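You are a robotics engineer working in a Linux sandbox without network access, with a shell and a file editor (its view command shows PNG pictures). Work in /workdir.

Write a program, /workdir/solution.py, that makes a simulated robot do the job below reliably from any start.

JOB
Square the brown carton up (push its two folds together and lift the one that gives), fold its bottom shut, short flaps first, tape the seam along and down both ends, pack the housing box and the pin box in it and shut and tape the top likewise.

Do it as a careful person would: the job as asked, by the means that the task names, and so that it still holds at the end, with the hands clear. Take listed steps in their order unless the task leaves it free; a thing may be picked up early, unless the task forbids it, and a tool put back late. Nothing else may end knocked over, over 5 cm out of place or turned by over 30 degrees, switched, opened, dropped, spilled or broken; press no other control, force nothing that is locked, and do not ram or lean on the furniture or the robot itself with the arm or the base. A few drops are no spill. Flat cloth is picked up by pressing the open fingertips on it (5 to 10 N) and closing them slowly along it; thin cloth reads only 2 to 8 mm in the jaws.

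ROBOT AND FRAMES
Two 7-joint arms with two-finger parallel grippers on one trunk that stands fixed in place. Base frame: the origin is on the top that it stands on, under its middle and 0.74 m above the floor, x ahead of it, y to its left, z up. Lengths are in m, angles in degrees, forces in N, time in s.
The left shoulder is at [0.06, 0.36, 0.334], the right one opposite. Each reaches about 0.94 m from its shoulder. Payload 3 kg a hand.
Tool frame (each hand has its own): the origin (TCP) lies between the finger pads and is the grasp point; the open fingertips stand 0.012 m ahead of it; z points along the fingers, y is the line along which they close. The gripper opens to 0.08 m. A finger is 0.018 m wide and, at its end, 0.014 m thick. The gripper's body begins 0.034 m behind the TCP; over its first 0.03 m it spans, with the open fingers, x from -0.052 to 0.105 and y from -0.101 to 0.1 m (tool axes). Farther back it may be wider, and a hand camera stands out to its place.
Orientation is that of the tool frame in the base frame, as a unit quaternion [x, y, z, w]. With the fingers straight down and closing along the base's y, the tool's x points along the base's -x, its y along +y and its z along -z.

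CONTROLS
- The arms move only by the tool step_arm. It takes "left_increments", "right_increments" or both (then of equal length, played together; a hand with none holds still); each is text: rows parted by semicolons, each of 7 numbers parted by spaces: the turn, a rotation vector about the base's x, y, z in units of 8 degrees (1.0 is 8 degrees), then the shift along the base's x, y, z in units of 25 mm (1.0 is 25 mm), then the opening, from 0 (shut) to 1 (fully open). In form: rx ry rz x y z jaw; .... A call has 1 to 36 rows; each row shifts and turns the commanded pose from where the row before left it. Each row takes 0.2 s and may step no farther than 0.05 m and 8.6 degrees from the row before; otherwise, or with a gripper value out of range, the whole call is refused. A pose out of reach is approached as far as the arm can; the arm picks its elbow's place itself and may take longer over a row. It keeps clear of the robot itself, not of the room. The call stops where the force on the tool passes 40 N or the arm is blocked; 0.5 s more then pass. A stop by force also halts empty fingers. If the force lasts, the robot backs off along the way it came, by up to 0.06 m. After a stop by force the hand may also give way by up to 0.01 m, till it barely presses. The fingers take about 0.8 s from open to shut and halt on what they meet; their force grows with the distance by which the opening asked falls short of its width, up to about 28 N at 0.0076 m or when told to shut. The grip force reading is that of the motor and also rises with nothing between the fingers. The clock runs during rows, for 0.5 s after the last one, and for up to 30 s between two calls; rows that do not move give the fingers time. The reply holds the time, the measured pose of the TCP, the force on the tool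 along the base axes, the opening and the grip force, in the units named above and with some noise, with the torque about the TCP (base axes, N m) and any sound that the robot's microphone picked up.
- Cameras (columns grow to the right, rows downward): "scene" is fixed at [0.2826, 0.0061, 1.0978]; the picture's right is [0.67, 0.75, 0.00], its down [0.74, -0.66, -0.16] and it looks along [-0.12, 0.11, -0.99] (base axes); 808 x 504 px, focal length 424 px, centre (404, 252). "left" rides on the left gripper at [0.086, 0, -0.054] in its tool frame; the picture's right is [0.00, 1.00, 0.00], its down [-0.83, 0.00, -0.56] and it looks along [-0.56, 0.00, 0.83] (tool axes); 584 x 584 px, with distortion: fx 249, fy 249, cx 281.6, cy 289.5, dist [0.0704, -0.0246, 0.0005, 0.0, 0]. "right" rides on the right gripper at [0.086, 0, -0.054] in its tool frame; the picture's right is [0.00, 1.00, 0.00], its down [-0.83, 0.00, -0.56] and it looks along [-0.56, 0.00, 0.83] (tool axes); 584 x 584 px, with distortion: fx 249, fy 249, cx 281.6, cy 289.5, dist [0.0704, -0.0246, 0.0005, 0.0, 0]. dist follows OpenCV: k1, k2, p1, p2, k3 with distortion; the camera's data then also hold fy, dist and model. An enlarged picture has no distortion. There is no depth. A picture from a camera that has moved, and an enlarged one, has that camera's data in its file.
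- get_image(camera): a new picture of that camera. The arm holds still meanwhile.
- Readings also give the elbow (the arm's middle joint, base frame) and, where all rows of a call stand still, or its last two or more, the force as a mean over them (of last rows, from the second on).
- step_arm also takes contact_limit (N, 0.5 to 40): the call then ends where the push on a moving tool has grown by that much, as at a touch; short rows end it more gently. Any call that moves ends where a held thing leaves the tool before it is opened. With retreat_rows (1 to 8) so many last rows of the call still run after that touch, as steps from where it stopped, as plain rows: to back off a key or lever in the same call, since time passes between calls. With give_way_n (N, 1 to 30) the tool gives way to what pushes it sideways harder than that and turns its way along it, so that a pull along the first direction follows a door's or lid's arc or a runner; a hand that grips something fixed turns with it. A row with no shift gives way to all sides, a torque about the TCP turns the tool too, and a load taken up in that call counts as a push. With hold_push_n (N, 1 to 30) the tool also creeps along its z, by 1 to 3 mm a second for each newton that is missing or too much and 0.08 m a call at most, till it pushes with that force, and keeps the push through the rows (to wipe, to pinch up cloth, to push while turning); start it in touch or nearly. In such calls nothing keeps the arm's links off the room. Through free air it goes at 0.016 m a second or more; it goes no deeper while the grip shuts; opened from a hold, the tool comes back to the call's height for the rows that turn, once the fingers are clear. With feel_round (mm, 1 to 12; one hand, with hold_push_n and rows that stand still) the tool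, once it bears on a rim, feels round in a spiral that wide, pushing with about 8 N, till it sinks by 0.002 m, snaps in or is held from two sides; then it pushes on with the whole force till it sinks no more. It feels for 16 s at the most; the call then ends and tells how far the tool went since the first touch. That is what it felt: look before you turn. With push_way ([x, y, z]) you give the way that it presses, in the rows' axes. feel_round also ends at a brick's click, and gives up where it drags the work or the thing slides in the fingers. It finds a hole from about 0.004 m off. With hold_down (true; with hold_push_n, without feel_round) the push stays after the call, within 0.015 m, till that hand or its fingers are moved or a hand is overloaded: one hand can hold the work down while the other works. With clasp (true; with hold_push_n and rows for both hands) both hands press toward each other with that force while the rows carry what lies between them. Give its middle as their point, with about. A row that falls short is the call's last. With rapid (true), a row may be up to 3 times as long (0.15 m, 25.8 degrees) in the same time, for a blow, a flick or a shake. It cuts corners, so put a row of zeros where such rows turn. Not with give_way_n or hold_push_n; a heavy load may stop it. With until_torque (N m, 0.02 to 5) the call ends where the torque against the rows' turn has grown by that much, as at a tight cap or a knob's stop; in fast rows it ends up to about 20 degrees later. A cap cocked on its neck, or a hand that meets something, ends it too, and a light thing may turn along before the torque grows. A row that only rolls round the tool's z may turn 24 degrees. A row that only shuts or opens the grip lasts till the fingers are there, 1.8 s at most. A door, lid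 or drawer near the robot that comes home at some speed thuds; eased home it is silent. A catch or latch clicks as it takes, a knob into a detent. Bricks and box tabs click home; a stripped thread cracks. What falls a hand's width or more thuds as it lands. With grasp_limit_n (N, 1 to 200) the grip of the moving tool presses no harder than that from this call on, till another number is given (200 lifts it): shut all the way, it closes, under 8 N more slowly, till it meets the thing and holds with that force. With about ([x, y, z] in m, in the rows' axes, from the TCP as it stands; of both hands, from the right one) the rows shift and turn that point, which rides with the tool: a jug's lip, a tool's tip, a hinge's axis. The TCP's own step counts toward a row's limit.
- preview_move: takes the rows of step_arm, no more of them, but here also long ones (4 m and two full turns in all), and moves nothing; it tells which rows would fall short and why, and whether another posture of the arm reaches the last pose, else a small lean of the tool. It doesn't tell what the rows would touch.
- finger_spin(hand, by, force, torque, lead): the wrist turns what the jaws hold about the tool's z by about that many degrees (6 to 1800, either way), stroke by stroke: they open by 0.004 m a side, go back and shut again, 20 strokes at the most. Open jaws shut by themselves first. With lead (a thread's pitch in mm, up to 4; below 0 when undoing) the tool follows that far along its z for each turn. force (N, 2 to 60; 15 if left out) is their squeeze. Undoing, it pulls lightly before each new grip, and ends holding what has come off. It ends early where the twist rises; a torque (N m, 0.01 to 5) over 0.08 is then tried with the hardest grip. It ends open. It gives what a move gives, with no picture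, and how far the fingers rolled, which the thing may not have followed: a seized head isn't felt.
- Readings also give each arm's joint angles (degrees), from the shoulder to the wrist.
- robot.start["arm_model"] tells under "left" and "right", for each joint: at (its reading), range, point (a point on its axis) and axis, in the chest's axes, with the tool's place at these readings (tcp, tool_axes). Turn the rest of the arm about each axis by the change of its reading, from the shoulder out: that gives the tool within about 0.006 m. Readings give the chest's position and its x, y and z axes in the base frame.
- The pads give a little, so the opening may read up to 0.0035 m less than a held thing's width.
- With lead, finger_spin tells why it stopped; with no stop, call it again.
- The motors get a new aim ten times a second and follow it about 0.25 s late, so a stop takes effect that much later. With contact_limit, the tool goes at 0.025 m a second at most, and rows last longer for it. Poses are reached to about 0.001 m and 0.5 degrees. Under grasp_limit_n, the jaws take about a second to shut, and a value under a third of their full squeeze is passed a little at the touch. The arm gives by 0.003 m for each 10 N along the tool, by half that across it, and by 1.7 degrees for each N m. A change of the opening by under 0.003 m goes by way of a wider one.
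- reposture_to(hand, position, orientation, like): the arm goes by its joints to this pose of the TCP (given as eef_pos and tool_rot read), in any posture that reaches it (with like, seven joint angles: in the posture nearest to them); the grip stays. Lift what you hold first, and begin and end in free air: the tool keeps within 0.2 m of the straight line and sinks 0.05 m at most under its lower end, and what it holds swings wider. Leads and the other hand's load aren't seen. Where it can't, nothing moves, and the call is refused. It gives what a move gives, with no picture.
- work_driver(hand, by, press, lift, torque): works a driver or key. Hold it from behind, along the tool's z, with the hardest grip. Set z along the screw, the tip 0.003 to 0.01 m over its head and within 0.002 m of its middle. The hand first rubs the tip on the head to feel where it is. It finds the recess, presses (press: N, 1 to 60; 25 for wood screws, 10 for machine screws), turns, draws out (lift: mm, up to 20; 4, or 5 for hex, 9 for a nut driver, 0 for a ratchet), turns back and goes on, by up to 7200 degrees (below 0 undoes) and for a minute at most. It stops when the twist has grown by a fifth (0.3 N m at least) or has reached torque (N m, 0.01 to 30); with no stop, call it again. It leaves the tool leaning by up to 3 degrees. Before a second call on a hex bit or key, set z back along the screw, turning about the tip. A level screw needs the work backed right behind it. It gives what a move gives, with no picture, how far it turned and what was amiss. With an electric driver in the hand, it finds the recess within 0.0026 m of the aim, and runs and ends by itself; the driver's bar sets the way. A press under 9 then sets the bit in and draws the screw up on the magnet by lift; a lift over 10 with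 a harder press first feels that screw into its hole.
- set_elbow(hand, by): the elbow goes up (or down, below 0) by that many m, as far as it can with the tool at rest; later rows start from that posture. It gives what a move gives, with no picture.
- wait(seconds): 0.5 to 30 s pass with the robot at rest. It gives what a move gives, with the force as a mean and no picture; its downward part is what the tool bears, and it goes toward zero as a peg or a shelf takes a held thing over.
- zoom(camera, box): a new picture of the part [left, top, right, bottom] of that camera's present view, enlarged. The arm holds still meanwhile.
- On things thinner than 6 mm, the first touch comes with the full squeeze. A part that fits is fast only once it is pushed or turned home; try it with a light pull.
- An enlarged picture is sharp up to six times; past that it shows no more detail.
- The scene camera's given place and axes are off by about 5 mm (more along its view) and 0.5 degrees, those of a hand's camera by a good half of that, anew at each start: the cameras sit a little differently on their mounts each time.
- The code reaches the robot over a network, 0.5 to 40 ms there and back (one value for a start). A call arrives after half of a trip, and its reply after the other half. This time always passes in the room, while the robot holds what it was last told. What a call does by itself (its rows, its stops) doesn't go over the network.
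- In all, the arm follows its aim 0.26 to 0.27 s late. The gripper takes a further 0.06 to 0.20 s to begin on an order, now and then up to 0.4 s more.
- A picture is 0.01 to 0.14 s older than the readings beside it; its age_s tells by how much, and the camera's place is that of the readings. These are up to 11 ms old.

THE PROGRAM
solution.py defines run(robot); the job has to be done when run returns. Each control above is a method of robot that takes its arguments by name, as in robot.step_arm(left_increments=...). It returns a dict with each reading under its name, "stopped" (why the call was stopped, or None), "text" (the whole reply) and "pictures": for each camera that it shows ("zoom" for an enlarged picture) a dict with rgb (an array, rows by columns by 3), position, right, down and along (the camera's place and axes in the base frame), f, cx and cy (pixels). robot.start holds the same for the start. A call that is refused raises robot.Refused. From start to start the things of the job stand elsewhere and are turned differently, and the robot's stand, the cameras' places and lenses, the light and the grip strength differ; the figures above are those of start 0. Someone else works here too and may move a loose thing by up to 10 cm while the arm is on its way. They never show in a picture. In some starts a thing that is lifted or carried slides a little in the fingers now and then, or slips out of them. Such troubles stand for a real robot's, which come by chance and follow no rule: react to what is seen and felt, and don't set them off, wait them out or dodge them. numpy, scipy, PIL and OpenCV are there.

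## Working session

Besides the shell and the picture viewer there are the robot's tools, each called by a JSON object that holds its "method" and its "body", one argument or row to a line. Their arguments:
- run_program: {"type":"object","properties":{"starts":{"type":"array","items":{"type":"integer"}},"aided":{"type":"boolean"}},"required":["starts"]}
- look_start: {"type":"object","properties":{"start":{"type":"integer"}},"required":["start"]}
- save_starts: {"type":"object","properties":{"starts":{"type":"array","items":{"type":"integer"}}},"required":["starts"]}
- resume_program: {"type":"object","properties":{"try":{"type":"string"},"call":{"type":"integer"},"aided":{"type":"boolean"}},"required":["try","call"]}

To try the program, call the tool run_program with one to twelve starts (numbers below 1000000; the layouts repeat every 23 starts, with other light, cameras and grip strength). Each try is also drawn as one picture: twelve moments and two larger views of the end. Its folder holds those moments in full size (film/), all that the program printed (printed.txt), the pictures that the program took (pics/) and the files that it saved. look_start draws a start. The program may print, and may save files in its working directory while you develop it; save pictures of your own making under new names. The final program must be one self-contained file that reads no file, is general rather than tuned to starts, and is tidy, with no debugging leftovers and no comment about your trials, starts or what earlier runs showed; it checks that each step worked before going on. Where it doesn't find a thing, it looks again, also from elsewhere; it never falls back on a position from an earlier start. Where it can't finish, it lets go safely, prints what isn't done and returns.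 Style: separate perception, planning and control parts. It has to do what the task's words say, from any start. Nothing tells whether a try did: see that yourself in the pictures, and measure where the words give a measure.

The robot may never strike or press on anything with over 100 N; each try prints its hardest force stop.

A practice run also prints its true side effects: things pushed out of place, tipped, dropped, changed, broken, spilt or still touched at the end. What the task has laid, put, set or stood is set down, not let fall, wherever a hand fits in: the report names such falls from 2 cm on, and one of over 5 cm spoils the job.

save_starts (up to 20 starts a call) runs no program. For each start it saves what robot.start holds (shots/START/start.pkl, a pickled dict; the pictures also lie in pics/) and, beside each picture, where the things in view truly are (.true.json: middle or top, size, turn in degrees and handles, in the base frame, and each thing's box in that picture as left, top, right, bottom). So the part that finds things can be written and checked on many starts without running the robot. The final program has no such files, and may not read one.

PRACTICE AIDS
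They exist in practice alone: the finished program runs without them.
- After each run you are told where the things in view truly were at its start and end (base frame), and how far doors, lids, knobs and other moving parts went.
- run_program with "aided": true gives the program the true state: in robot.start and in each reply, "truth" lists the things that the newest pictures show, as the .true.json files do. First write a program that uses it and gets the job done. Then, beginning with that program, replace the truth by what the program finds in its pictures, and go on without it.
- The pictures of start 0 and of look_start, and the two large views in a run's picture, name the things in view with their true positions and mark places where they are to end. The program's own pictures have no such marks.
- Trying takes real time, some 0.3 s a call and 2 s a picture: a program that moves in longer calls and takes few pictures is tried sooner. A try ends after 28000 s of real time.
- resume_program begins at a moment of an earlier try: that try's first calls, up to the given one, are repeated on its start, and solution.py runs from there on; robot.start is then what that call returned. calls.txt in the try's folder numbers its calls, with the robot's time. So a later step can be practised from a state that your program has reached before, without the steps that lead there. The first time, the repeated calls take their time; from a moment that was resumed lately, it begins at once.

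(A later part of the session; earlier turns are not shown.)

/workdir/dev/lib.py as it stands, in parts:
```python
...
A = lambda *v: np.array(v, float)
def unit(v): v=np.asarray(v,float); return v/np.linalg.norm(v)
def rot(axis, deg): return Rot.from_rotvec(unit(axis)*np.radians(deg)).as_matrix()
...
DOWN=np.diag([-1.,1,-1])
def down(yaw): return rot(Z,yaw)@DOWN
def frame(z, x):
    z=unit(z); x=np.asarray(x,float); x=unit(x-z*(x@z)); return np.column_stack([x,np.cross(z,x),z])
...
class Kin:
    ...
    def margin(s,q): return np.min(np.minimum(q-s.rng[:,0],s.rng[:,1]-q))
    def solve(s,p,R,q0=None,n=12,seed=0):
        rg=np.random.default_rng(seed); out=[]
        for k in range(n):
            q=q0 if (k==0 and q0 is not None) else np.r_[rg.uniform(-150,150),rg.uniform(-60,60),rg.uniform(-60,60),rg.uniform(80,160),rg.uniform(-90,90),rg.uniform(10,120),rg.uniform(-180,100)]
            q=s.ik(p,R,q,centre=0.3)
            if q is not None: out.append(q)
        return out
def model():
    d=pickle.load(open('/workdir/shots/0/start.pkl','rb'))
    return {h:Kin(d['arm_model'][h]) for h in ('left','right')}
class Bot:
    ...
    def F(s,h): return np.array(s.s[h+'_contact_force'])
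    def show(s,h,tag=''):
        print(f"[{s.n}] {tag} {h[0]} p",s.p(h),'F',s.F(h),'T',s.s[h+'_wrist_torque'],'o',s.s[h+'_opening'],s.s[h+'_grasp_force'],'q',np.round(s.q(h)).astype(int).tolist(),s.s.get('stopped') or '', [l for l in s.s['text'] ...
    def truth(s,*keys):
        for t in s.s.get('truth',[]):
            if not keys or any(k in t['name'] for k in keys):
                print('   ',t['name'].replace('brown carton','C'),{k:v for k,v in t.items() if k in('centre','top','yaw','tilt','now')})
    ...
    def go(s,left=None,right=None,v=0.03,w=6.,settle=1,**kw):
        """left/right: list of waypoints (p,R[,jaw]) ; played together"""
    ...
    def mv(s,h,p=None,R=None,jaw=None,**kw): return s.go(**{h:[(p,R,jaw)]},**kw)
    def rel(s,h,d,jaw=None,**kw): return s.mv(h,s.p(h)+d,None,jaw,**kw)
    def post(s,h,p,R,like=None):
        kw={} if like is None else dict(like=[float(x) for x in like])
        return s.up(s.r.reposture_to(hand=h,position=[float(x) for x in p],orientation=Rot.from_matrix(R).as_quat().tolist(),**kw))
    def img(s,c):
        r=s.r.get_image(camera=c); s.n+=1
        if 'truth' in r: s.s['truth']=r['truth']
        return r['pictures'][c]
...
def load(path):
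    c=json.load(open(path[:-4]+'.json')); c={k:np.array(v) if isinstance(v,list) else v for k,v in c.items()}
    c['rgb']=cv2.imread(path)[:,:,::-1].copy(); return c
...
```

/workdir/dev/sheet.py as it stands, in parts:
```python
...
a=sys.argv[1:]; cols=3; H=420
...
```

View /workdir/view/a.png

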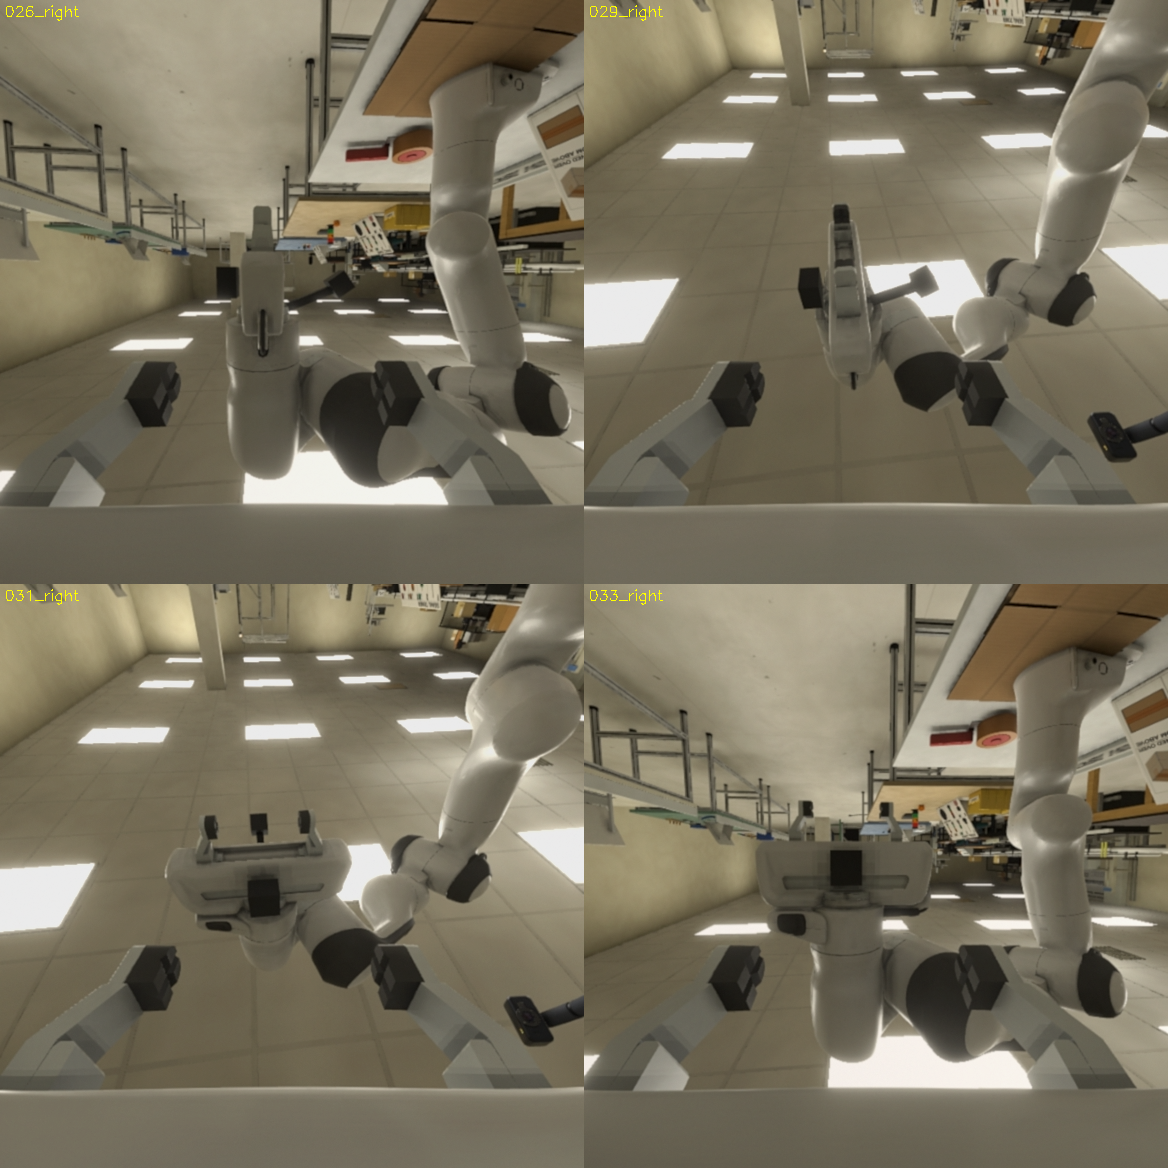

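```bash
cd /workdir
cat > solution.py <<'EOF'
import sys; sys.path.insert(0,'/workdir/dev')
from lib import *
def run(robot):
    b=Bot(robot)
    # housing out of the way
    b.mv('right',A(0.3,-0.1,0.25),down(0))
    b.mv('right',A(0.196,-0.172,0.1),down(123)); b.show('right')
    b.mv('right',A(0.196,-0.172,0.02)); b.show('right')
    b.mv('right',jaw=0,settle=3); b.show('right')
    b.rel('right',A(0,0,0.08),settle=3); b.show('right')
    b.mv('right',A(-0.15,-0.15,0.1),down(123+45)); b.show('right')
    b.img('scene'); b.truth()
EOF
cat > dev/reach.py <<'EOF'
import sys; sys.path.insert(0,'/workdir/dev')
from lib import *
k=model()['right']
for z in (0.015,0.1,0.2,0.3):
  for tilt in (-30,0,20,40):
    out=[]
    for r in (0.14,0.17,0.2,0.23,0.26,0.3):
        R=rot(Y,-tilt)@DOWN  # tilt>0: fingers point away from the base
        qs=k.solve(A(0.06+r,-0.36,z),R,A(0,0,0,150,0,60,0),n=6)
        out.append('%d'%max([k.margin(q) for q in qs]) if qs else '-')
    print(z,tilt,out)
EOF
python3 dev/reach.py
```

```text
0.015 -30 ['3', '5', '10', '14', '19', '26']
0.015 0 ['3', '5', '3', '7', '12', '13']
0.015 20 ['-', '-', '-', '3', '8', '11']
0.015 40 ['-', '-', '-', '-', '-', '-']
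0.1 -30 ['-', '3', '3', '8', '13', '20']
0.1 0 ['-', '3', '7', '11', '-', '5']
0.1 20 ['-', '-', '-', '3', '3', '7']
0.1 40 ['-', '-', '-', '-', '-', '-']
0.2 -30 ['-', '3', '7', '11', '16', '23']
0.2 0 ['-', '-', '-', '-', '-', '4']
0.2 20 ['-', '-', '-', '3', '5', '6']
0.2 40 ['-', '-', '-', '-', '-', '3']
0.3 -30 ['7', '11', '15', '19', '24', '30']
0.3 0 ['-', '-', '3', '3', '7', '12']
0.3 20 ['-', '-', '-', '-', '-', '3']
0.3 40 ['-', '-', '-', '-', '3', '6']
```

{"method": "run_program", "body": {
  "starts": [0],
  "aided": true
}}

```text
start 0: the program ran to its end; ended at 13 s after 7 calls; force stops 0; side effects: none; picture: runs/006_start0/film.png
truly, at the start (base frame, m): housing box middle [0.196, -0.172, 0.015], turned -57.0 degrees; brown carton inside top [0.16, 0.165, 0.089], turned 90.0 degrees; pin box middle [0.043, -0.122, 0.02], turned -80.0 degrees; brown carton back bottom flap middle [0.209, 0.335, 0.012], turned to 0.0 degrees (shut 90.0, open 0.0)
truly, at the end (base frame, m): brown carton middle [0.115, 0.165, 0.002], turned 90.0 degrees; housing box middle [0.196, -0.172, 0.015], turned -57.0 degrees; brown carton inside top [0.16, 0.165, 0.089], turned 90.0 degrees; pin box middle [0.043, -0.122, 0.02], turned -80.0 degrees; brown carton left bottom flap middle [0.205, 0.13, 0.009], turned to 0.0 degrees (shut 90.0, open 0.0); brown carton left wall middle [0.115, 0.13, 0.009], turned to 2.0 degrees (shut 90.0, open 0.0); brown carton front bottom flap middle [0.209, 0.165, 0.002], turned to 0.0 degrees (shut 90.0, open 0.0); brown carton left top flap middle [0.025, 0.13, 0.009], turned to 0.0 degrees (shut 90.0, open 0.0); brown carton front top flap middle [0.021, 0.165, 0.002], turned to 0.0 degrees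 (shut 90.0, open 0.0); brown carton back bottom flap middle [0.209, 0.335, 0.012], turned to 0.0 degrees (shut 90.0, open 0.0)
truly, parts that move: brown carton back bottom flap turns from 90 (shut) to 0 (open) degrees: 0 at the start, 0 to 0 on the way, 0 at the end; brown carton left bottom flap turns from 90 (shut) to 0 (open) degrees: 0 at the start, 0 to 0 on the way, 0 at the end; brown carton front bottom flap turns from 90 (shut) to 0 (open) degrees: 0 at the start, 0 to 0 on the way, 0 at the end; brown carton left wall turns from 90 (shut) to 0 (open) degrees: 2 at the start, 2 to 2 on the way, 2 at the end; brown carton left top flap turns from 90 (shut) to 0 (open) degrees: 0 at the start, 0 to 0 on the way, 0 at the end; brown carton front top flap turns from 90 (shut) to 0 (open) degrees: 0 at the start, 0 to 0 on the way, 0 at the end
[2]  r p [ 0.2175 -0.1551  0.1263] F [0.  0.1 1. ] T [0.01, 0.02, -0.03] o 0.0799 0.0 q [-4, -90, 90, 174, 90, 90, -99]  
[3]  r p [ 0.2161 -0.1557  0.1181] F [0.2 0.4 0. ] T [-0.02, -0.01, 0.02] o 0.0799 0.0 q [-4, -85, 91, 174, 90, 85, -98]  
[4]  r p [ 0.2162 -0.1558  0.1179] F [0.2 0.1 0.6] T [0.02, -0.02, 0.03] o 0.0002 19.7 q [-4, -85, 91, 174, 90, 85, -98]  
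[5]  r p [ 0.2155 -0.157   0.198 ] F [0.1 0.5 0.1] T [0.03, -0.01, -0.02] o 0.0002 19.9 q [-2, -84, 69, 172, 68, 87, -96]  
[6]  r p [ 0.1938 -0.1553  0.1926] F [-0.4  0.4  0.3] T [0.02, -0.01, -0.03] o 0.0002 19.8 q [0, -99, 74, 174, 74, 101, -100]  
    housing box {'centre': [0.196, -0.172, 0.015], 'yaw': -57.0, 'tilt': 0}
    C inside {'top': [0.16, 0.165, 0.089], 'yaw': 90.0}
    C left bottom flap {'centre': [0.205, 0.13, 0.009], 'now': 0.0}
    C left wall {'centre': [0.115, 0.13, 0.009], 'now': 2.0}
    C front bottom flap {'centre': [0.209, 0.165, 0.002], 'now': 0.0}
    C left top flap {'centre': [0.025, 0.13, 0.009], 'now': 0.0}
    C front top flap {'centre': [0.021, 0.165, 0.002], 'now': 0.0}
    C back bottom flap {'centre': [0.209, 0.335, 0.012], 'now': 0.0}
```

```bash
cd /workdir && cat > dev/kin.py <<'EOF'
import numpy as np
from scipy.spatial.transform import Rotation as Rot
np.set_printoptions(precision=4, suppress=True, linewidth=160)
X,Y,Z=np.eye(3)
MIR=np.diag([1.,-1,1])
SH=np.array([0.06,-0.36,0.334])
LO=np.array([-164,-99,-164,6,-164,-33,-209.]); HI=np.array([164,99,164,174,164,179,119.])
UP,OFF,FORE,WR,TOOL=0.316,0.0825,0.384,0.088,0.207
def _r(axis,a):
    c,s=np.cos(a),np.sin(a); R=np.zeros(np.shape(a)+(3,3)); i,j=(axis+1)%3,(axis+2)%3
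    R[...,axis,axis]=1; R[...,i,i]=c; R[...,j,j]=c; R[...,i,j]=-s; R[...,j,i]=s; return R
def chain(q):
    """right arm. returns frames and points; q (...,7) degrees"""
    a=np.radians(np.asarray(q,float))
    R2=_r(2,a[...,0])@_r(1,a[...,1]); R3=R2@_r(2,a[...,2]); R4=R3@_r(1,a[...,3]); R5=R4@_r(2,a[...,4]); R6=R5@_r(1,a[...,5])
    R7=R6@_r(2,a[...,6])
    U=SH+R3[...,2]*UP; E=U+R3[...,0]*OFF; Fo=E-R4[...,0]*OFF; W=Fo+R4[...,2]*FORE
    P7=W-R6[...,0]*WR; T=P7+R6[...,2]*TOOL
    return dict(R2=R2,R3=R3,R4=R4,R5=R5,R6=R6,R=R7,U=U,E=E,F=Fo,W=W,P7=P7,p=T)
def mirror(h,p,R):
    return (p,R) if h=='right' else (np.asarray(p)@MIR,MIR@R@MIR)
def fk(h,q):
    c=chain(q); return mirror(h,c['p'],c['R'])
Q7=np.arange(-207,118,2.)
def ik(h,p,R,q7=Q7,margin=0.):
    p,R=mirror(h,np.asarray(p,float),R)
    q7=np.asarray(q7,float); R6=R@_r(2,-np.radians(q7))
    W=p-R[:,2]*TOOL+R6[...,0]*WR-SH; d=np.linalg.norm(W,axis=1)
    l1,l2=np.hypot(UP,OFF),np.hypot(FORE,OFF)
    with np.errstate(invalid='ignore'):
        q4=np.arccos((d*d-l1*l1-l2*l2)/(2*l1*l2))+np.arctan2(OFF,UP)+np.arctan2(OFF,FORE)
        # shoulder-to-wrist vector in the forearm's frame
        vx=OFF*np.cos(q4)-UP*np.sin(q4)-OFF; vz=OFF*np.sin(q4)+UP*np.cos(q4)+FORE
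        w=np.einsum('nji,nj->ni',R6,W); base=np.arctan2(-w[:,0],w[:,2]); dl=np.arccos(vz/np.hypot(w[:,0],w[:,2]))
        out=[]
        for sg in (1,-1):
            q6=base+sg*dl; R5=R6@_r(1,-q6); u=np.einsum('nji,nj->ni',R5,W)
            q5=np.arctan2(-u[:,1]/vx,u[:,0]/vx); R3=R5@_r(2,-q5)@_r(1,-q4)
            for s2 in (1,-1):
                q2=s2*np.arccos(np.clip(R3[:,2,2],-1,1)); q1=np.arctan2(s2*R3[:,1,2],s2*R3[:,0,2]); q3=np.arctan2(s2*R3[:,2,1],-s2*R3[:,2,0])
                out.append(np.c_[np.degrees(np.c_[q1,q2,q3,q4,q5]),(np.degrees(q6)+90)%360-90,q7])
        q=np.vstack(out)
        return q[np.all((q>=LO+margin)&(q<=HI-margin),axis=1)]
def jmargin(q): return np.minimum(q-LO,HI-q).min(axis=-1)
if __name__=='__main__':
    import pickle,time
    for s in (0,2,5):
        d=pickle.load(open(f'/workdir/shots/{s}/start.pkl','rb'))
        for h in ('left','right'):
            m=d['arm_model'][h]; c=chain(m['at']); p,R=fk(h,m['at'])
            print(p,np.array(m['tcp'])+[0,0,.334],np.abs(R-np.array(m['tool_axes']).T).max().round(4),c['E'],c['W'],m['point'][3:5])
            t=time.time();qs=ik(h,p,R); print(len(qs),time.time()-t,np.abs(fk(h,qs)[0]-p).max(),np.abs(qs-m['at']).sum(1).min())
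EOF
python3 dev/kin.py
```

```text
[0.4682 0.4733 0.341 ] [0.4682 0.4732 0.341 ] 0.0001 [ 0.0198 -0.3501  0.658 ] [ 0.3833 -0.45    0.548 ] [[0.0198, 0.3501, 0.324], [0.3834, 0.45, 0.214]]
105 0.0007498264312744141 4.440892098500626e-16 2.5420341639299555
[ 0.547  -0.0174  0.3338] [ 0.547  -0.0174  0.3338] 0.0001 [ 0.1651 -0.2901  0.6352] [ 0.4755 -0.0687  0.5408] [[0.1651, -0.2901, 0.3012], [0.4755, -0.0687, 0.2068]]
82 0.00043129920959472656 6.661338147750939e-16 13.394298754950666
[ 0.6077 -0.0354  0.246 ] [ 0.6077 -0.0354  0.2461] 0.0001 [ 0.2389 -0.2394  0.5792] [ 0.5374 -0.0176  0.453 ] [[0.2388, 0.2394, 0.2453], [0.5374, 0.0176, 0.1191]]
57 0.0005233287811279297 4.718447854656915e-16 0.5223344924396467
[ 0.472  -0.4634  0.2809] [ 0.472  -0.4634  0.2809] 0.0 [ 0.0446 -0.3546  0.6602] [ 0.3867 -0.4416  0.4879] [[0.0446, -0.3546, 0.3262], [0.3867, -0.4416, 0.1539]]
101 0.0003905296325683594 4.996003610813204e-16 6.124533398519618
[ 0.5144 -0.0375  0.3063] [ 0.5145 -0.0375  0.3063] 0.0001 [ 0.1692 -0.2716  0.6288] [ 0.4491 -0.0214  0.5133] [[0.1692, 0.2716, 0.2949], [0.4491, 0.0215, 0.1793]]
78 0.0005102157592773438 4.440892098500626e-16 14.315219321403237
[ 0.453  -0.4961  0.3017] [ 0.453  -0.4961  0.3017] 0.0002 [ 0.0275 -0.3465  0.6587] [ 0.37   -0.4668  0.5087] [[0.0275, -0.3466, 0.3247], [0.37, -0.4668, 0.1747]]
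101 0.00039386749267578125 3.885780586188048e-16 3.529637483917919
```

```bash
cd /workdir && cat >> dev/kin.py <<'EOF'
HAND=np.array([[0,y,-0.066,0.034] for y in (-0.068,-0.034,0,0.034,0.068)]+[[0.088,0,-0.058,0.02],[0.055,0,-0.07,0.014],[-0.04,0,-0.064,0.02]])
def spheres(h,q):
    """(...,n,3) centres; radii. order: shoulder(2) upper(3) elbow(2) fore(5) wrist(2) link7(4) hand(8) fingers(3)"""
    c=chain(q); y2=c['R2'][...,1]; z3=c['R3'][...,2]; y4=c['R4'][...,1]; z5=c['R5'][...,2]; y5=c['R5'][...,1]; z7=c['R'][...,2]
    L=[(SH+y2*0.06,.065),(SH-y2*0.06,.065),(SH+z3*0.1,.062),(SH+z3*0.17,.06),(SH+z3*0.24,.06),(c['E']+y4*0.05,.062),(c['E']-y4*0.05,.062),
       (c['W']-z5*0.31,.06),(c['W']-z5*0.23,.06),(c['W']-z5*0.17+y5*0.05,.045),(c['W']-z5*0.12+y5*0.08,.035),(c['W']-z5*0.06+y5*0.08,.04),
       (c['W']+y5*0.075,.052),(c['W'],.055),
       (c['P7']-z7*0.04,.046),(c['P7']+z7*0.01,.048),(c['P7']+z7*0.06,.046),(c['P7']+z7*0.09,.046)]
    for s in HAND: L.append((c['p']+c['R']@s[:3],s[3]))
    for y in (-0.045,0,0.045): L.append((c['p']+c['R']@np.array([0,y,-0.012]),.014))
    C=np.stack([a for a,_ in L],axis=-2); r=np.array([b for _,b in L])
    return (C if h=='right' else C@MIR),r
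_B=np.array([[0.06,-0.36,0.05,0.075],[0.06,-0.36,0.12,0.065],[0.06,-0.36,0.19,0.06],[0.06,-0.36,0.26,0.06],[0.06,-0.43,0.06,0.08]])
BASES=np.vstack([_B,_B*[1,-1,1,1]])
POST=np.array([[0,0,0.03,0.055],[0,0,0.08,0.055]]+[[-0.02,0,z,0.028] for z in np.arange(0.12,1.0,0.04)])
def gap(C,r,O):
    return (np.linalg.norm(C[...,:,None,:]-O[:,:3],axis=-1)-r[:,None]-O[:,3]).min(axis=(-1,-2))
def box_gap(C,r,box):
    c,R,hs=box; d=np.abs((C-c)@R)-hs
    return (np.linalg.norm(np.maximum(d,0),axis=-1)+np.minimum(d.max(-1),0)-r)
def clearance(h,q,other=None,boxes=(),parts=False):
    C,r=spheres(h,q)
    o={'base':gap(C[...,5:,:],r[5:],BASES),'post':gap(C,r,POST),
       'self':(np.linalg.norm(C[...,10:,None,:]-C[...,None,:5,:],axis=-1)-r[10:,None]-r[:5]).min(axis=(-1,-2)),
       'fold':(np.linalg.norm(C[...,18:,None,:]-C[...,None,7:12,:],axis=-1)-r[18:,None]-r[7:12]).min(axis=(-1,-2)),
       'table':(C[...,:18,2]-r[:18]).min(-1)}
    if other is not None:
        Co,ro=spheres('left' if h=='right' else 'right',other); o['other']=gap(C,r,np.c_[Co,ro])
    for i,b in enumerate(boxes): o[f'box{i}']=box_gap(C,r,b).min(-1)
    return o if parts else np.min(list(o.values()),axis=0)
def jac(q):
    c=chain(q); ax=np.array([Z,c['R2'][:,1],c['R3'][:,2],c['R4'][:,1],c['R5'][:,2],c['R6'][:,1],c['R'][:,2]])
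    P=np.array([SH,SH,SH,c['E'],c['W'],c['W'],c['P7']])
    return c['p'],c['R'],np.vstack([np.cross(ax,c['p']-P).T,ax.T])
def track(h,q,poses):
    """least-motion following of a list of (p,R); returns the joint path"""
    out=[]
    for p,R in poses:
        qs=ik(h,p,R,np.clip(q[6]+np.arange(-20,20.1,0.5),LO[6],HI[6]))
        if len(qs)==0: return None
        d=np.linalg.norm(qs-q,axis=1)
        if d.min()>40: return None
        q=qs[d.argmin()]; out.append(q)
    return np.array(out)
def interp(way,v=0.02,w=6.):
    out=[way[0][:2]]
    for (p0,R0,*_),(p1,R1,*_) in zip(way,way[1:]):
        r=Rot.from_matrix(R1@R0.T).as_rotvec(); n=max(1,int(np.ceil(max(np.linalg.norm(p1-p0)/v,np.degrees(np.linalg.norm(r))/w))))
        out+=[(p0+(p1-p0)*t,Rot.from_rotvec(r*t).as_matrix()@R0) for t in np.arange(1,n+1)/n]
    return out
def rate(h,qs,**kw):
    return np.minimum(np.minimum(jmargin(qs),25)/25,np.minimum(clearance(h,qs,**kw),0.05)/0.05)
def best_start(h,way,near=None,n=14,**kw):
    """posture at way[0] from which the path is followed with the widest margins"""
    poses=interp(way); qs=ik(h,*poses[0])
    if not len(qs): return None,-9,None
    sc=rate(h,qs,**kw)-0.001*np.abs(qs[:,[2,4]]).sum(1)
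    if near is not None: sc=sc-0.001*np.abs(qs-near).sum(1)
    best=(None,-9,None); seen=[]; bs=-9
    for i in np.argsort(-sc):
        if any(np.abs(qs[i]-s).max()<15 for s in seen): continue
        seen.append(qs[i]); path=track(h,qs[i],poses)
        if path is not None:
            r=rate(h,path,**kw).min(); s=r-0.001*np.abs(qs[i,[2,4]]).sum()-(0 if near is None else 0.001*np.abs(qs[i]-near).sum())
            if s>bs: best=(qs[i],r,path); bs=s
        if len(seen)>=n: break
    return best
EOF
python3 - <<'EOF'
s=open('/workdir/dev/kin.py').read()
i=s.index("if __name__"); j=s.index("HAND=np")
open('/workdir/dev/kin.py','w').write(s[:i]+s[j:])
EOF
cat > dev/reach.py <<'EOF'
import sys; sys.path.insert(0,'/workdir/dev')
from lib import *
import kin
rs=(0.17,0.2,0.23,0.26,0.29,0.32,0.36,0.4,0.45,0.5); print(rs)
for z in (0.015,0.1,0.2,0.3):
  for tilt in (-45,-20,0,20,40,60,90):
    out=[]
    for r in rs:
        d=unit([1,1,0]); R=rot(Z,45)@rot(Y,-tilt)@DOWN
        qs=kin.ik('right',A(0.06,-0.36,z)+r*d,R)
        if len(qs):
            sc=kin.rate('right',qs); q=qs[sc.argmax()]; out.append('%4.1f(%4d,%4d)'%(sc.max(),q[1],q[4]))
        else: out.append('       -       ')
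    print('%.2f %3d'%(z,tilt),' '.join(out))
EOF
python3 dev/reach.py
```

```text
(0.17, 0.2, 0.23, 0.26, 0.29, 0.32, 0.36, 0.4, 0.45, 0.5)
0.01 -45  0.7(  79, -72)  0.9(  75, -67)  1.0(  48, -47)  1.0(  31,  24)  1.0(  33,  23)  1.0(  36,  23)  1.0(  40,  24)  1.0(  44,  24)  1.0(  52,  28)  1.0(  64,  37)
0.01 -20  0.4(  32, 152)  0.3(  33, 156)  0.5(  54, -79)  0.7(  60, -79)  0.9(  66, -79)  1.0(  49, -66)  1.0(  30,  37)  1.0(  33,  35)  1.0(  37,  33)  1.0(  43,  34)
0.01   0 -0.2(  17,-135)  0.4(  19, 153)  0.7(  21, 144)  0.9(  23, 140)  0.8(  26, 143)  0.7(  53, -97)  0.9(  50, -90)  1.0(  29,  64)  1.0(  32,  53)  1.0(  36,  49)
0.01  20        -        -0.1(  23, 163)  0.2(  25, 157)  0.4(  26, 153)  0.6(  27, 149)  0.8(  28, 144)  0.9(  28, 140)  1.0(  28, 138)  1.0(  30, 138)  1.0(  35, 138)
0.01  40        -               -               -               -               -               -               -         0.2(  74,-159)  0.4(  75,-154)  0.6(  73,-149)
0.01  60 -2.1(  76,-156) -1.8(  81,-162) -1.7( -73,-132) -1.2(  89,-153) -0.7( -96,-160) -0.1( -95,-157)  0.2(  81,-159)        -               -               -       
0.01  90 -1.6(  70, -84) -1.8(  75,  25) -1.6(  71, 154) -1.7(  70, -99) -1.3(  60, 161) -0.8(  57,-146) -0.7(  61,-130) -0.7(  98,-112) -0.7(  87,-124) -0.7(  55,-154)
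0.10 -45  0.6(  81, -59)  0.8(  77, -57)  1.0(  74, -54)  1.0(  31, -27)  1.0(  28,  23)  1.0(  28,  21)  1.0(  29,  19)  1.0(  36,  21)  1.0(  42,  22)  1.0(  53,  29)
0.10 -20        -         0.1( -95,  81)  0.3( -62,  67)  0.6(  84, -76)  0.7(  75, -71)  0.9(  70, -68)  1.0(  31,  38)  1.0(  29,  33)  1.0(  29,  28)  1.0(  35,  29)
0.10   0  0.1(   6, 160)  0.5(   8, 151)  0.5(  10, 152)  0.4(  12, 154)  0.3(  15, 154)  0.4(  42,  74)  0.7(  70, -86)  1.0(  59, -79)  1.0(  28,  49)  1.0(  28,  41)
0.10  20        -               -         0.2(   9, 160)  0.3(  -6, 154)  0.5(  -4, 150)  0.7(   4, 145)  1.0(   7, 138)  1.0(  12, 137)  1.0(  64,-105)  1.0(  72,-106)
0.10  40        -               -               -               -        -0.3( -28, 163)  0.1(  39, 155)  0.4(  36, 153)  0.6(  45,-146)  0.9(  52,-141)  1.0(  72,-136)
0.10  60        -               -               -               -               -               -               -               -               -               -       
0.10  90 -1.6(  84,-163) -1.9(  90,-146) -1.7(  95,-136)        -        -1.3( -98, -82) -0.7(  96, 106)  0.1(  86, 117)  0.5( -84,-125)  0.3(  88,-132)  0.2(  88, 138)
0.20 -45  0.4(  45, -25)  0.8(  77, -41)  1.0(  74, -40)  1.0(  11,  -6)  1.0(   4,  -2)  1.0(  33,  22)  1.0(  29,  19)  1.0(  29,  18)  1.0(  34,  19)  1.0(  43,  23)
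0.20 -20  0.0(  87, -51)  0.2(  93, -56)  0.4(  85, -56)  0.6(  83, -57)  0.8(  78, -56)  1.0(  73, -55)  1.0(  11,  -8)  1.0(  34,  32)  1.0(  30,  28)  1.0(  28,  24)
0.20   0        -               -               -         0.1( -94,  72)  0.3( -79,  69)  0.5(  82, -72)  0.8(  79, -73)  1.0(  64, -67)  1.0(   6,  -6)  1.0(  30,  41)
0.20  20        -         0.1( -36, 161)  0.3( -30, 156)  0.4( -24, 153)  0.4( -19, 152)  0.4(  14, 152)  0.4(   9, 152)  0.6(  47, -80)  0.9(  45, -79)  1.0(  27,  63)
0.20  40        -               -               -               -         0.1( -31, 159)  0.3( -25, 156)  0.5( -19, 149)  0.8( -15, 144)  1.0( -12, 138)  1.0(   9, 138)
0.20  60        -               -               -               -               -               -        -0.0( -47, 163)  0.2(  61,-158)  0.3(  76,-155)  0.4(  75,-153)
0.20  90 -1.6(  68,-163) -2.0(  75,-159) -1.7(  82,-159) -1.8(  90, 157) -1.2(  98,-161)        -         0.1(  96, 140)  0.2(  93, 144)  0.5(  85, 149)  0.4(  88, 153)
0.30 -45  0.8(  60, -19)  1.0(  73, -25)  1.0(  31,  -9)  1.0(  24,  -7)  1.0(  16,  -5)  1.0(  11,  -4)  1.0(  33,  17)  1.0(  31,  17)  1.0(  32,  17)  1.0(  41,  21)
0.30 -20  0.3(  69, -20)  0.5(  71, -28)  0.7(  80, -38)  0.9(  75, -39)  1.0(  59, -34)  1.0(  34, -18)  1.0(  26, -15)  1.0(  15,  -9)  1.0(  34,  27)  1.0(  30,  25)
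0.30   0        -         0.1(  87, -35)  0.3(  92, -47)  0.4(  87, -50)  0.6(  82, -53)  0.8(  79, -55)  1.0(  72, -56)  1.0(  31, -23)  1.0(  20, -16)  1.0(   8,  -6)
0.30  20        -               -               -               -         0.1( -93,  66)  0.3(  89, -70)  0.5(  79, -71)  0.7(  72, -72)  1.0(  50, -62)  1.0(  18, -23)
0.30  40        -               -         0.1( -58, 161)  0.2( -50, 157)  0.4( -43, 154)  0.5( -36, 150)  0.6( -28, 149)  0.6( -21, 148)  0.7(  57, -94)  1.0(  73,-102)
0.30  60        -               -               -               -               -         0.1( -50, 160)  0.3(  42, 155)  0.5( -36, 150)  0.8( -34, 144)  1.0( -39, 138)
0.30  90        -               -               -               -               -               -               -               -               -               -       
```

```bash
cd /workdir && cat >> dev/lib.py <<'EOF'
import kin
OTHER={'left':'right','right':'left'}
def begin(b,h,way,boxes=(),verbose=True):
    """reposture to way[0] in the posture best for the way"""
    q,r,path=kin.best_start(h,way,near=b.q(h),other=b.q(OTHER[h]),boxes=boxes)
    if verbose: print('begin',h,None if q is None else q.round(),round(r,2),None if q is None else path[-1].round())
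    joint_move(b,h,q,boxes); return path
def joint_move(b,h,q,boxes=()):
    q0=b.q(h); kw=dict(other=b.q(OTHER[h]),boxes=boxes)
    def cost(a,c):
        path=a+(c-a)*np.linspace(0,1,25)[1:-1,None]
        C,r=kin.spheres(h,path); zmin=min(kin.fk(h,a)[0][2],kin.fk(h,c)[0][2],0.25)
        return min(kin.clearance(h,path,**kw).min(),(C[:,18:,2]-r[18:]).min()-zmin+0.06)
    way=[q]
    if cost(q0,q)<0.015:
        rg=np.random.default_rng(0); best=(cost(q0,q),None)
        for i in range(300):
            m=np.clip((q0+q)/2+rg.normal(0,25,7),kin.LO+5,kin.HI-5); c=min(cost(q0,m),cost(m,q),kin.clearance(h,m,**kw),0.03)-1e-4*np.abs(m-(q0+q)/2).sum()
            if c>best[0]: best=(c,m)
        if best[1] is not None: way=[best[1],q]
        print('  via',best)
    for w in way:
        q0=b.q(h); n=int(np.ceil(np.abs(w-q0).max()/70))
        for i in range(1,n+1):
            qi=q0+(w-q0)*i/n; b.post(h,*kin.fk(h,qi),like=qi)
            if b.s['stopped'] or np.abs(b.q(h)-qi).max()>10: print('  joint_move off',qi.round()); b.show(h)
PARK=A(-20,-25,0,125,0,70,-20)
def park(b,h): joint_move(b,h,PARK)
EOF
cat > solution.py <<'EOF'
import sys; sys.path.insert(0,'/workdir/dev')
from lib import *
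def run(robot):
    b=Bot(robot)
    park(b,'right'); b.show('right')
    R=down(-57+0); 
    for yaw in (-57,123):
        print(kin.best_start('left',[(A(0.196,-0.172,0.2),down(yaw)),(A(0.196,-0.172,0.02),down(yaw))])[:2])
    path=begin(b,'left',[(A(0.196,-0.172,0.2),R),(A(0.196,-0.172,0.02),R)])
    b.mv('left',A(0.196,-0.172,0.02),R); b.show('left'); print(path[-1])
    b.mv('left',jaw=0,settle=3); b.show('left')
    b.rel('left',A(0,0,0.15),settle=3); b.show('left')
    begin(b,'left',[(A(0.15,0.78,0.2),down(0)),(A(0.15,0.78,0.02),down(0))])
    b.mv('left',A(0.15,0.78,0.021),down(0)); b.mv('left',jaw=1,settle=3); b.rel('left',A(0,0,0.2))
    park(b,'left')
    R=down(0)
    way=[(A(0.115,0.16,0.15),down(90)),(A(0.115,0.16,0.03),down(90)),(A(0.235,-0.09,0.03),down(90))]
    path=begin(b,'right',way)
    b.mv('right',A(0.115,0.16,0.035),down(90)); b.show('right')
    b.rel('right',A(0,0,-0.03),v=0.003,contact_limit=5); b.show('right')
    for i in range(5):
        b.rel('right',A(0.12,-0.25,0)/5,v=0.01,hold_push_n=6); b.show('right')
    b.rel('right',A(0,0,0.15)); 
    b.img('scene'); b.truth()
EOF
```

```text
(no output)
```

{"method": "run_program", "body": {
  "starts": [0],
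  "aided": true
}}

```text
start 0: the program ran to its end; ended at 47 s after 23 calls; force stops 0; side effects: none; picture: runs/007_start0/film.png
truly, at the start (base frame, m): housing box middle [0.196, -0.172, 0.015], turned -57.0 degrees; brown carton inside top [0.16, 0.165, 0.089], turned 90.0 degrees; pin box middle [0.043, -0.122, 0.02], turned -80.0 degrees; brown carton back bottom flap middle [0.209, 0.335, 0.012], turned to 0.0 degrees (shut 90.0, open 0.0)
truly, at the end (base frame, m): brown carton middle [0.237, -0.037, 0.002], turned 65.0 degrees; housing box middle [0.15, 0.78, 0.015], turned 0.0 degrees; brown carton inside top [0.277, -0.056, 0.089], turned 65.0 degrees; pin box middle [0.042, -0.131, 0.02], turned -86.0 degrees; brown carton left wall middle [0.222, -0.069, 0.009], turned to 2.0 degrees (shut 90.0, open 0.0); brown carton left bottom flap middle [0.303, -0.106, 0.008], turned to 0.3 degrees (shut 90.0, open 0.0); brown carton front bottom flap middle [0.322, -0.076, 0.002], turned to 0.0 degrees (shut 90.0, open 0.0); brown carton left top flap middle [0.14, -0.031, 0.009], turned to 0.1 degrees (shut 90.0, open 0.0); brown carton front top flap middle [0.151, 0.003, 0.002], turned to 0.0 degrees (shut 90.0, open 0.0); brown carton back wall middle [0.308, 0.117, 0.012], turned to 178.0 degrees (shut 90.0, open 0.0); brown carton back bottom flap middle [0.393, 0.078, 0.012], turned to 0.0 degrees (shut 90.0, open 0.0); brown carton back top flap middle [0.223, 0.157, 0.012], turned to 0.0 degrees (shut 90.0, open 0.0)
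truly, parts that move: brown carton back bottom flap turns from 90 (shut) to 0 (open) degrees: 0 at the start, 0 to 0 on the way, 0 at the end; brown carton left bottom flap turns from 90 (shut) to 0 (open) degrees: 0 at the start, 0 to 0.3 on the way, 0.3 at the end; brown carton front bottom flap turns from 90 (shut) to 0 (open) degrees: 0 at the start, 0 to 0 on the way, 0 at the end; brown carton left wall turns from 90 (shut) to 0 (open) degrees: 2 at the start, 2 to 2 on the way, 2 at the end; brown carton left top flap turns from 90 (shut) to 0 (open) degrees: 0 at the start, -0.1 to 0.1 on the way, 0.1 at the end; brown carton front top flap turns from 90 (shut) to 0 (open) degrees: 0 at the start, 0 to 0 on the way, 0 at the end; brown carton back wall turns from 90 (shut) to 0 (open) degrees: 178 at the start, 178 to 178 on the way, 178 at the end; brown carton back top flap turns from 90 (shut) to 0 (open) degrees: 0 at the start, 0 to 0 on the way, 0 at the end
2353   0.3247 125.0164  -0.4803  21.7494  19.    ]
[5]  l p [ 0.1961 -0.1734  0.0201] F [0.2 0.5 0.8] T [-0.01, 0.04, 0.03] o 0.0526 28.2 q [72, 33, 3, 125, -4, 22, 22]  
[6]  l p [ 0.1961 -0.1697  0.1703] F [-0.9 -0.2 -0.4] T [0.0, 0.02, 0.0] o 0.0526 27.8 q [70, 13, 6, 128, -2, 39, 20]  
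begin left [-72.  -8.  -6. 150.  -1.  38. -77.] 0.92 [-75.  23.  -2. 148.   4.   9. -81.]
  joint_move off [-25.  -1.  -2. 142.  -2.  38. -45.]
[8]  l p [0.4792 0.5732 0.1943] F [-0.3 -0.5 -1.1] T [0.02, -0.02, 0.01] o 0.0526 27.7 q [-3, -1, -23, 142, -2, 38, -44]  
begin right [ 27.  23.  56. 131. -30.  39.  15.] 0.44 [ 17.  18.  24. 161. -65.   8.  16.]
[15]  r p [0.1156 0.1569 0.0355] F [-0.4 -0.9  0. ] T [-0.02, -0.01, -0.03] o 0.0799 0.0 q [41, 37, 38, 128, -48, 29, 26]  
[16]  r p [0.1169 0.1593 0.024 ] F [0.3 0.2 0.1] T [-0.01, -0.03, -0.03] o 0.0799 0.0 q [43, 38, 36, 127, -49, 29, 27] stopped in row 6 (right hand): the force on the tool changed by as much as was asked; the commanded pose now lies on the row's line, as far along as the tool got ["stopped in row 6 (right hand): the force on the tool changed by as much as was asked; the commanded pose now lies on the row's line, as far along as the tool got"]
[17]  r p [0.141  0.1107 0.0233] F [-1.6  1.5  4.5] T [0.05, -0.05, 0.05] o 0.0798 0.0 q [38, 34, 35, 136, -51, 23, 26]  
[18]  r p [0.1649 0.0602 0.0231] F [-0.7  2.2  5.2] T [0.1, -0.05, 0.06] o 0.0799 0.0 q [34, 29, 33, 143, -54, 18, 25]  
[19]  r p [0.1892 0.0111 0.0231] F [-1.5  2.3  6.3] T [0.11, -0.06, -0.02] o 0.0801 0.1 q [29, 25, 30, 150, -58, 14, 23]  
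[20]  r p [ 0.2131 -0.0393  0.0228] F [-0.7  1.6  5.7] T [0.05, -0.24, 0.06] o 0.0801 0.1 q [26, 22, 25, 155, -63, 10, 21]  
[21]  r p [ 0.2374 -0.0889  0.0225] F [-0.3  2.5  4.7] T [0.07, -0.27, 0.14] o 0.0801 0.1 q [23, 19, 18, 159, -70, 6, 19]  
    housing box {'centre': [0.15, 0.78, 0.015], 'yaw': 0.0, 'tilt': 0}
    C inside {'top': [0.277, -0.056, 0.089], 'yaw': 65.0}
    C left wall {'centre': [0.222, -0.069, 0.009], 'now': 2.0}
    C left bottom flap {'centre': [0.303, -0.106, 0.008], 'now': 0.3}
    C front bottom flap {'centre': [0.322, -0.076, 0.002], 'now': 0.0}
    C left top flap {'centre': [0.14, -0.031, 0.009], 'now': 0.1}
    C front top flap {'centre': [0.151, 0.003, 0.002], 'now': 0.0}
    C back wall {'centre': [0.308, 0.117, 0.012], 'now': 178.0}
    C back bottom flap {'centre': [0.393, 0.078, 0.012], 'now': 0.0}
    C back top flap {'centre': [0.223, 0.157, 0.012], 'now': 0.0}
```

```bash
cd /workdir
cat > solution.py <<'EOF'
import sys; sys.path.insert(0,'/workdir/dev')
from lib import *
def ang(b):
    b.img('scene'); print('    ',{t['name'].replace('brown carton ',''):t.get('now',(t.get('centre'),t.get('yaw'),t.get('tilt'))) for t in b.s['truth'] if 'carton' in t['name'] and 'inside' not in t['name']})
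def run(robot):
    b=Bot(robot)
    c=A(0.237,-0.037,0); u=A(0.4226,0.9063,0); v=np.cross(Z,u)
    pA=c-0.135*u+Z*0.015; pC=c+0.305*u+Z*0.015
    RA=frame(-Z,-u); RC=frame(-Z,u)
    for R in (frame(-Z,u),frame(-Z,-u)):
        print(kin.best_start('right',[(pA+Z*0.08,R),(pA,R)])[:2], kin.best_start('left',[(pC+Z*0.08,R),(pC,R),(c+0.12*u+0.2*Z,R)])[:2])
    RA=frame(-Z,u); RC=frame(-Z,-u)
    begin(b,'right',[(pA+Z*0.08,RA),(pA,RA)])
    begin(b,'left',[(pC+Z*0.08,RC),(pC,RC),(c+0.12*u+0.2*Z,RC)])
    b.go(left=(pC,RC),right=(pA,RA),v=0.015,settle=3); b.show('left'); b.show('right')
    for i in range(8):
        b.rel('left',-0.002*u,settle=2); print(b.p('left'),b.F('left')@u,b.F('left')[2],b.F('right')@u,b.F('right')[2])
        if b.F('left')@u>12: break
    ang(b)
    H=c+0.12*u+Z*0.003; off=b.p('left')-(H+0.17*u)
    for a in (3,6,10,15,20,30,40,50):
        b.mv('left',H+0.17*(u*np.cos(np.radians(a))+Z*np.sin(np.radians(a)))+off,v=0.005,settle=2); print(a,b.p('left'),b.F('left')@u,b.F('left')[2],b.F('right')@u,b.F('right')[2])
        if a in(10,30,50): ang(b)
EOF
```

```text
(no output)
```

{"method": "resume_program", "body": {
  "try": "007_start0",
  "call": 22,
  "aided": true
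}}

```text
start 0: the program ran to its end; ended at 82 s after 25 calls; force stops 1, the hardest at 43 N; side effects: dp carton left is still touched; picture: runs/008_start0/film.png
truly, at the start (base frame, m): housing box middle [0.196, -0.172, 0.015], turned -57.0 degrees; brown carton inside top [0.16, 0.165, 0.089], turned 90.0 degrees; pin box middle [0.043, -0.122, 0.02], turned -80.0 degrees; brown carton back bottom flap middle [0.209, 0.335, 0.012], turned to 0.0 degrees (shut 90.0, open 0.0)
truly, at the end (base frame, m): housing box middle [0.15, 0.78, 0.015], turned 0.0 degrees; brown carton inside top [0.271, -0.074, 0.089], turned 65.0 degrees; pin box middle [0.036, -0.15, 0.02], turned -95.0 degrees; brown carton left wall middle [0.215, -0.087, 0.009], turned to 2.0 degrees (shut 90.0, open 0.0); brown carton left top flap middle [0.134, -0.049, 0.008], turned to 0.2 degrees (shut 90.0, open 0.0); brown carton left bottom flap middle [0.297, -0.125, 0.009], turned to 0.0 degrees (shut 90.0, open 0.0); brown carton back wall middle [0.301, 0.099, 0.012], turned to 178.0 degrees (shut 90.0, open 0.0); brown carton front top flap middle [0.145, -0.016, 0.002], turned to 0.0 degrees (shut 90.0, open 0.0); brown carton front bottom flap middle [0.315, -0.095, 0.002], turned to 0.1 degrees (shut 90.0, open 0.0); brown carton back bottom flap middle [0.386, 0.06, 0.011], turned to 0.5 degrees (shut 90.0, open 0.0); brown carton back top flap middle [0.216, 0.138, 0.011], turned to 0.4 degrees (shut 90.0, open 0.0)
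truly, parts that move: brown carton back bottom flap turns from 90 (shut) to 0 (open) degrees: 0 at the start, 0 to 0.5 on the way, 0.5 at the end; brown carton left bottom flap turns from 90 (shut) to 0 (open) degrees: 0 at the start, 0 to 0.3 on the way, 0 at the end; brown carton front bottom flap turns from 90 (shut) to 0 (open) degrees: 0 at the start, 0 to 0.2 on the way, 0.1 at the end; brown carton left wall turns from 90 (shut) to 0 (open) degrees: 2 at the start, 2 to 2.1 on the way, 2 at the end; brown carton left top flap turns from 90 (shut) to 0 (open) degrees: 0 at the start, -0.2 to 0.2 on the way, 0.2 at the end; brown carton front top flap turns from 90 (shut) to 0 (open) degrees: 0 at the start, 0 to 0.1 on the way, 0 at the end; brown carton back wall turns from 90 (shut) to 0 (open) degrees: 178 at the start, 178 to 178 on the way, 178 at the end; brown carton back top flap turns from 90 (shut) to 0 (open) degrees: 0 at the start, 0 to 0.4 on the way, 0.4 at the end
0.3352, -20.5547,  31.    ]), np.float64(0.4978135073326996)) (array([-81.8084,  38.397 ,  85.6279, 162.0731, -72.4227,  40.5137, -45.    ]), np.float64(0.4770740237369398))
(array([   5.9616,   11.3047,   62.4306,  156.667 ,  150.3352,  -20.5547, -149.    ]), np.float64(0.4978135073326996)) (array([-55.5401, -19.9203,  91.1809, 164.5234,  54.3736,  24.7764,  49.    ]), np.float64(0.37906564831718126))
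begin right [  6.  11.  62. 157. 150. -21.  31.] 0.5 [ 66.  21.   8. 157. 135.  -4.  53.]
begin left [ 25.  -3.  -3. 169.  -1.  14.  87.] 0.02 [ 40. -19.  13. 160.   6.  38. 112.]
[5]  l p [0.3656 0.2388 0.0147] F [-0.4  0.3  0. ] T [-0.03, -0.01, -0.02] o 0.0797 0.1 q [22, 18, 0, 165, 1, -3, 86]  
[5]  r p [ 0.1804 -0.16    0.0191] F [ 1.4 -3.7 16.4] T [0.12, 0.0, -0.13] o 0.0791 0.0 q [67, 19, 9, 159, 127, -4, 63]  
[0.3641 0.2375 0.0149] 0.16904 0.6 -2.51982 15.9
[0.3642 0.2351 0.0149] -0.15122000000000002 -0.4 -2.3446700000000003 17.0
[0.3634 0.233  0.0159] -0.6705599999999999 0.1 -2.53815 16.0
[0.3623 0.2316 0.0159] 0.25967 0.3 -2.74945 16.1
[0.3618 0.2296 0.0156] -0.11455999999999997 0.1 -2.7133000000000003 16.6
[0.3611 0.2272 0.0158] 0.09063 -0.2 -2.25404 16.2
[0.3597 0.2258 0.0156] 0.62219 -0.1 -2.21178 16.3
[0.3599 0.2253 0.0154] 2.32583 0.0 -1.8976300000000001 15.8
     {'left wall': 2.0, 'left top flap': 0.1, 'back wall': 178.0, 'left bottom flap': -0.0, 'front top flap': 0.1, 'back bottom flap': 0.0, 'front bottom flap': 0.2, 'back top flap': 0.0}
3 [0.3597 0.2249 0.024 ] 3.99943 -0.4 -3.18427 16.5
6 [0.3591 0.2248 0.0336] 2.96635 -0.4 -3.37724 16.1
10 [0.3596 0.2233 0.0452] 6.04115 -0.6 -6.089519999999999 16.4
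     {'left wall': 2.0, 'left top flap': 0.1, 'left bottom flap': -0.0, 'back wall': 178.0, 'front top flap': 0.1, 'front bottom flap': 0.2, 'back bottom flap': 0.0, 'back top flap': 0.0}
15 [0.3582 0.2216 0.0587] 13.71975 1.2 -7.03808 17.1
20 [0.3569 0.2178 0.0743] 19.86324 1.8 -10.93415 18.9
30 [0.3519 0.2075 0.1015] 37.363989999999994 7.5 -27.22107 22.0
     {'left wall': 2.1, 'left top flap': 0.1, 'left bottom flap': -0.0, 'back wall': 178.0, 'front top flap': 0.1, 'front bottom flap': 0.2, 'back bottom flap': 0.0, 'back top flap': 0.0}
40 [0.3513 0.2066 0.1026] -0.17515 -0.1 0.16292999999999994 3.4
50 [0.3347 0.1709 0.1459] -0.60997 -0.4 -0.71893 3.7
     {'left wall': 2.0, 'left top flap': 0.2, 'left bottom flap': 0.0, 'back wall': 178.0, 'front top flap': 0.0, 'front bottom flap': 0.1, 'back bottom flap': 0.5, 'back top flap': 0.4}
```

```bash
cd /workdir && python3 dev/sheet.py . -c 2 -h 400
```

```text
/workdir/runs/008_start0 4
```

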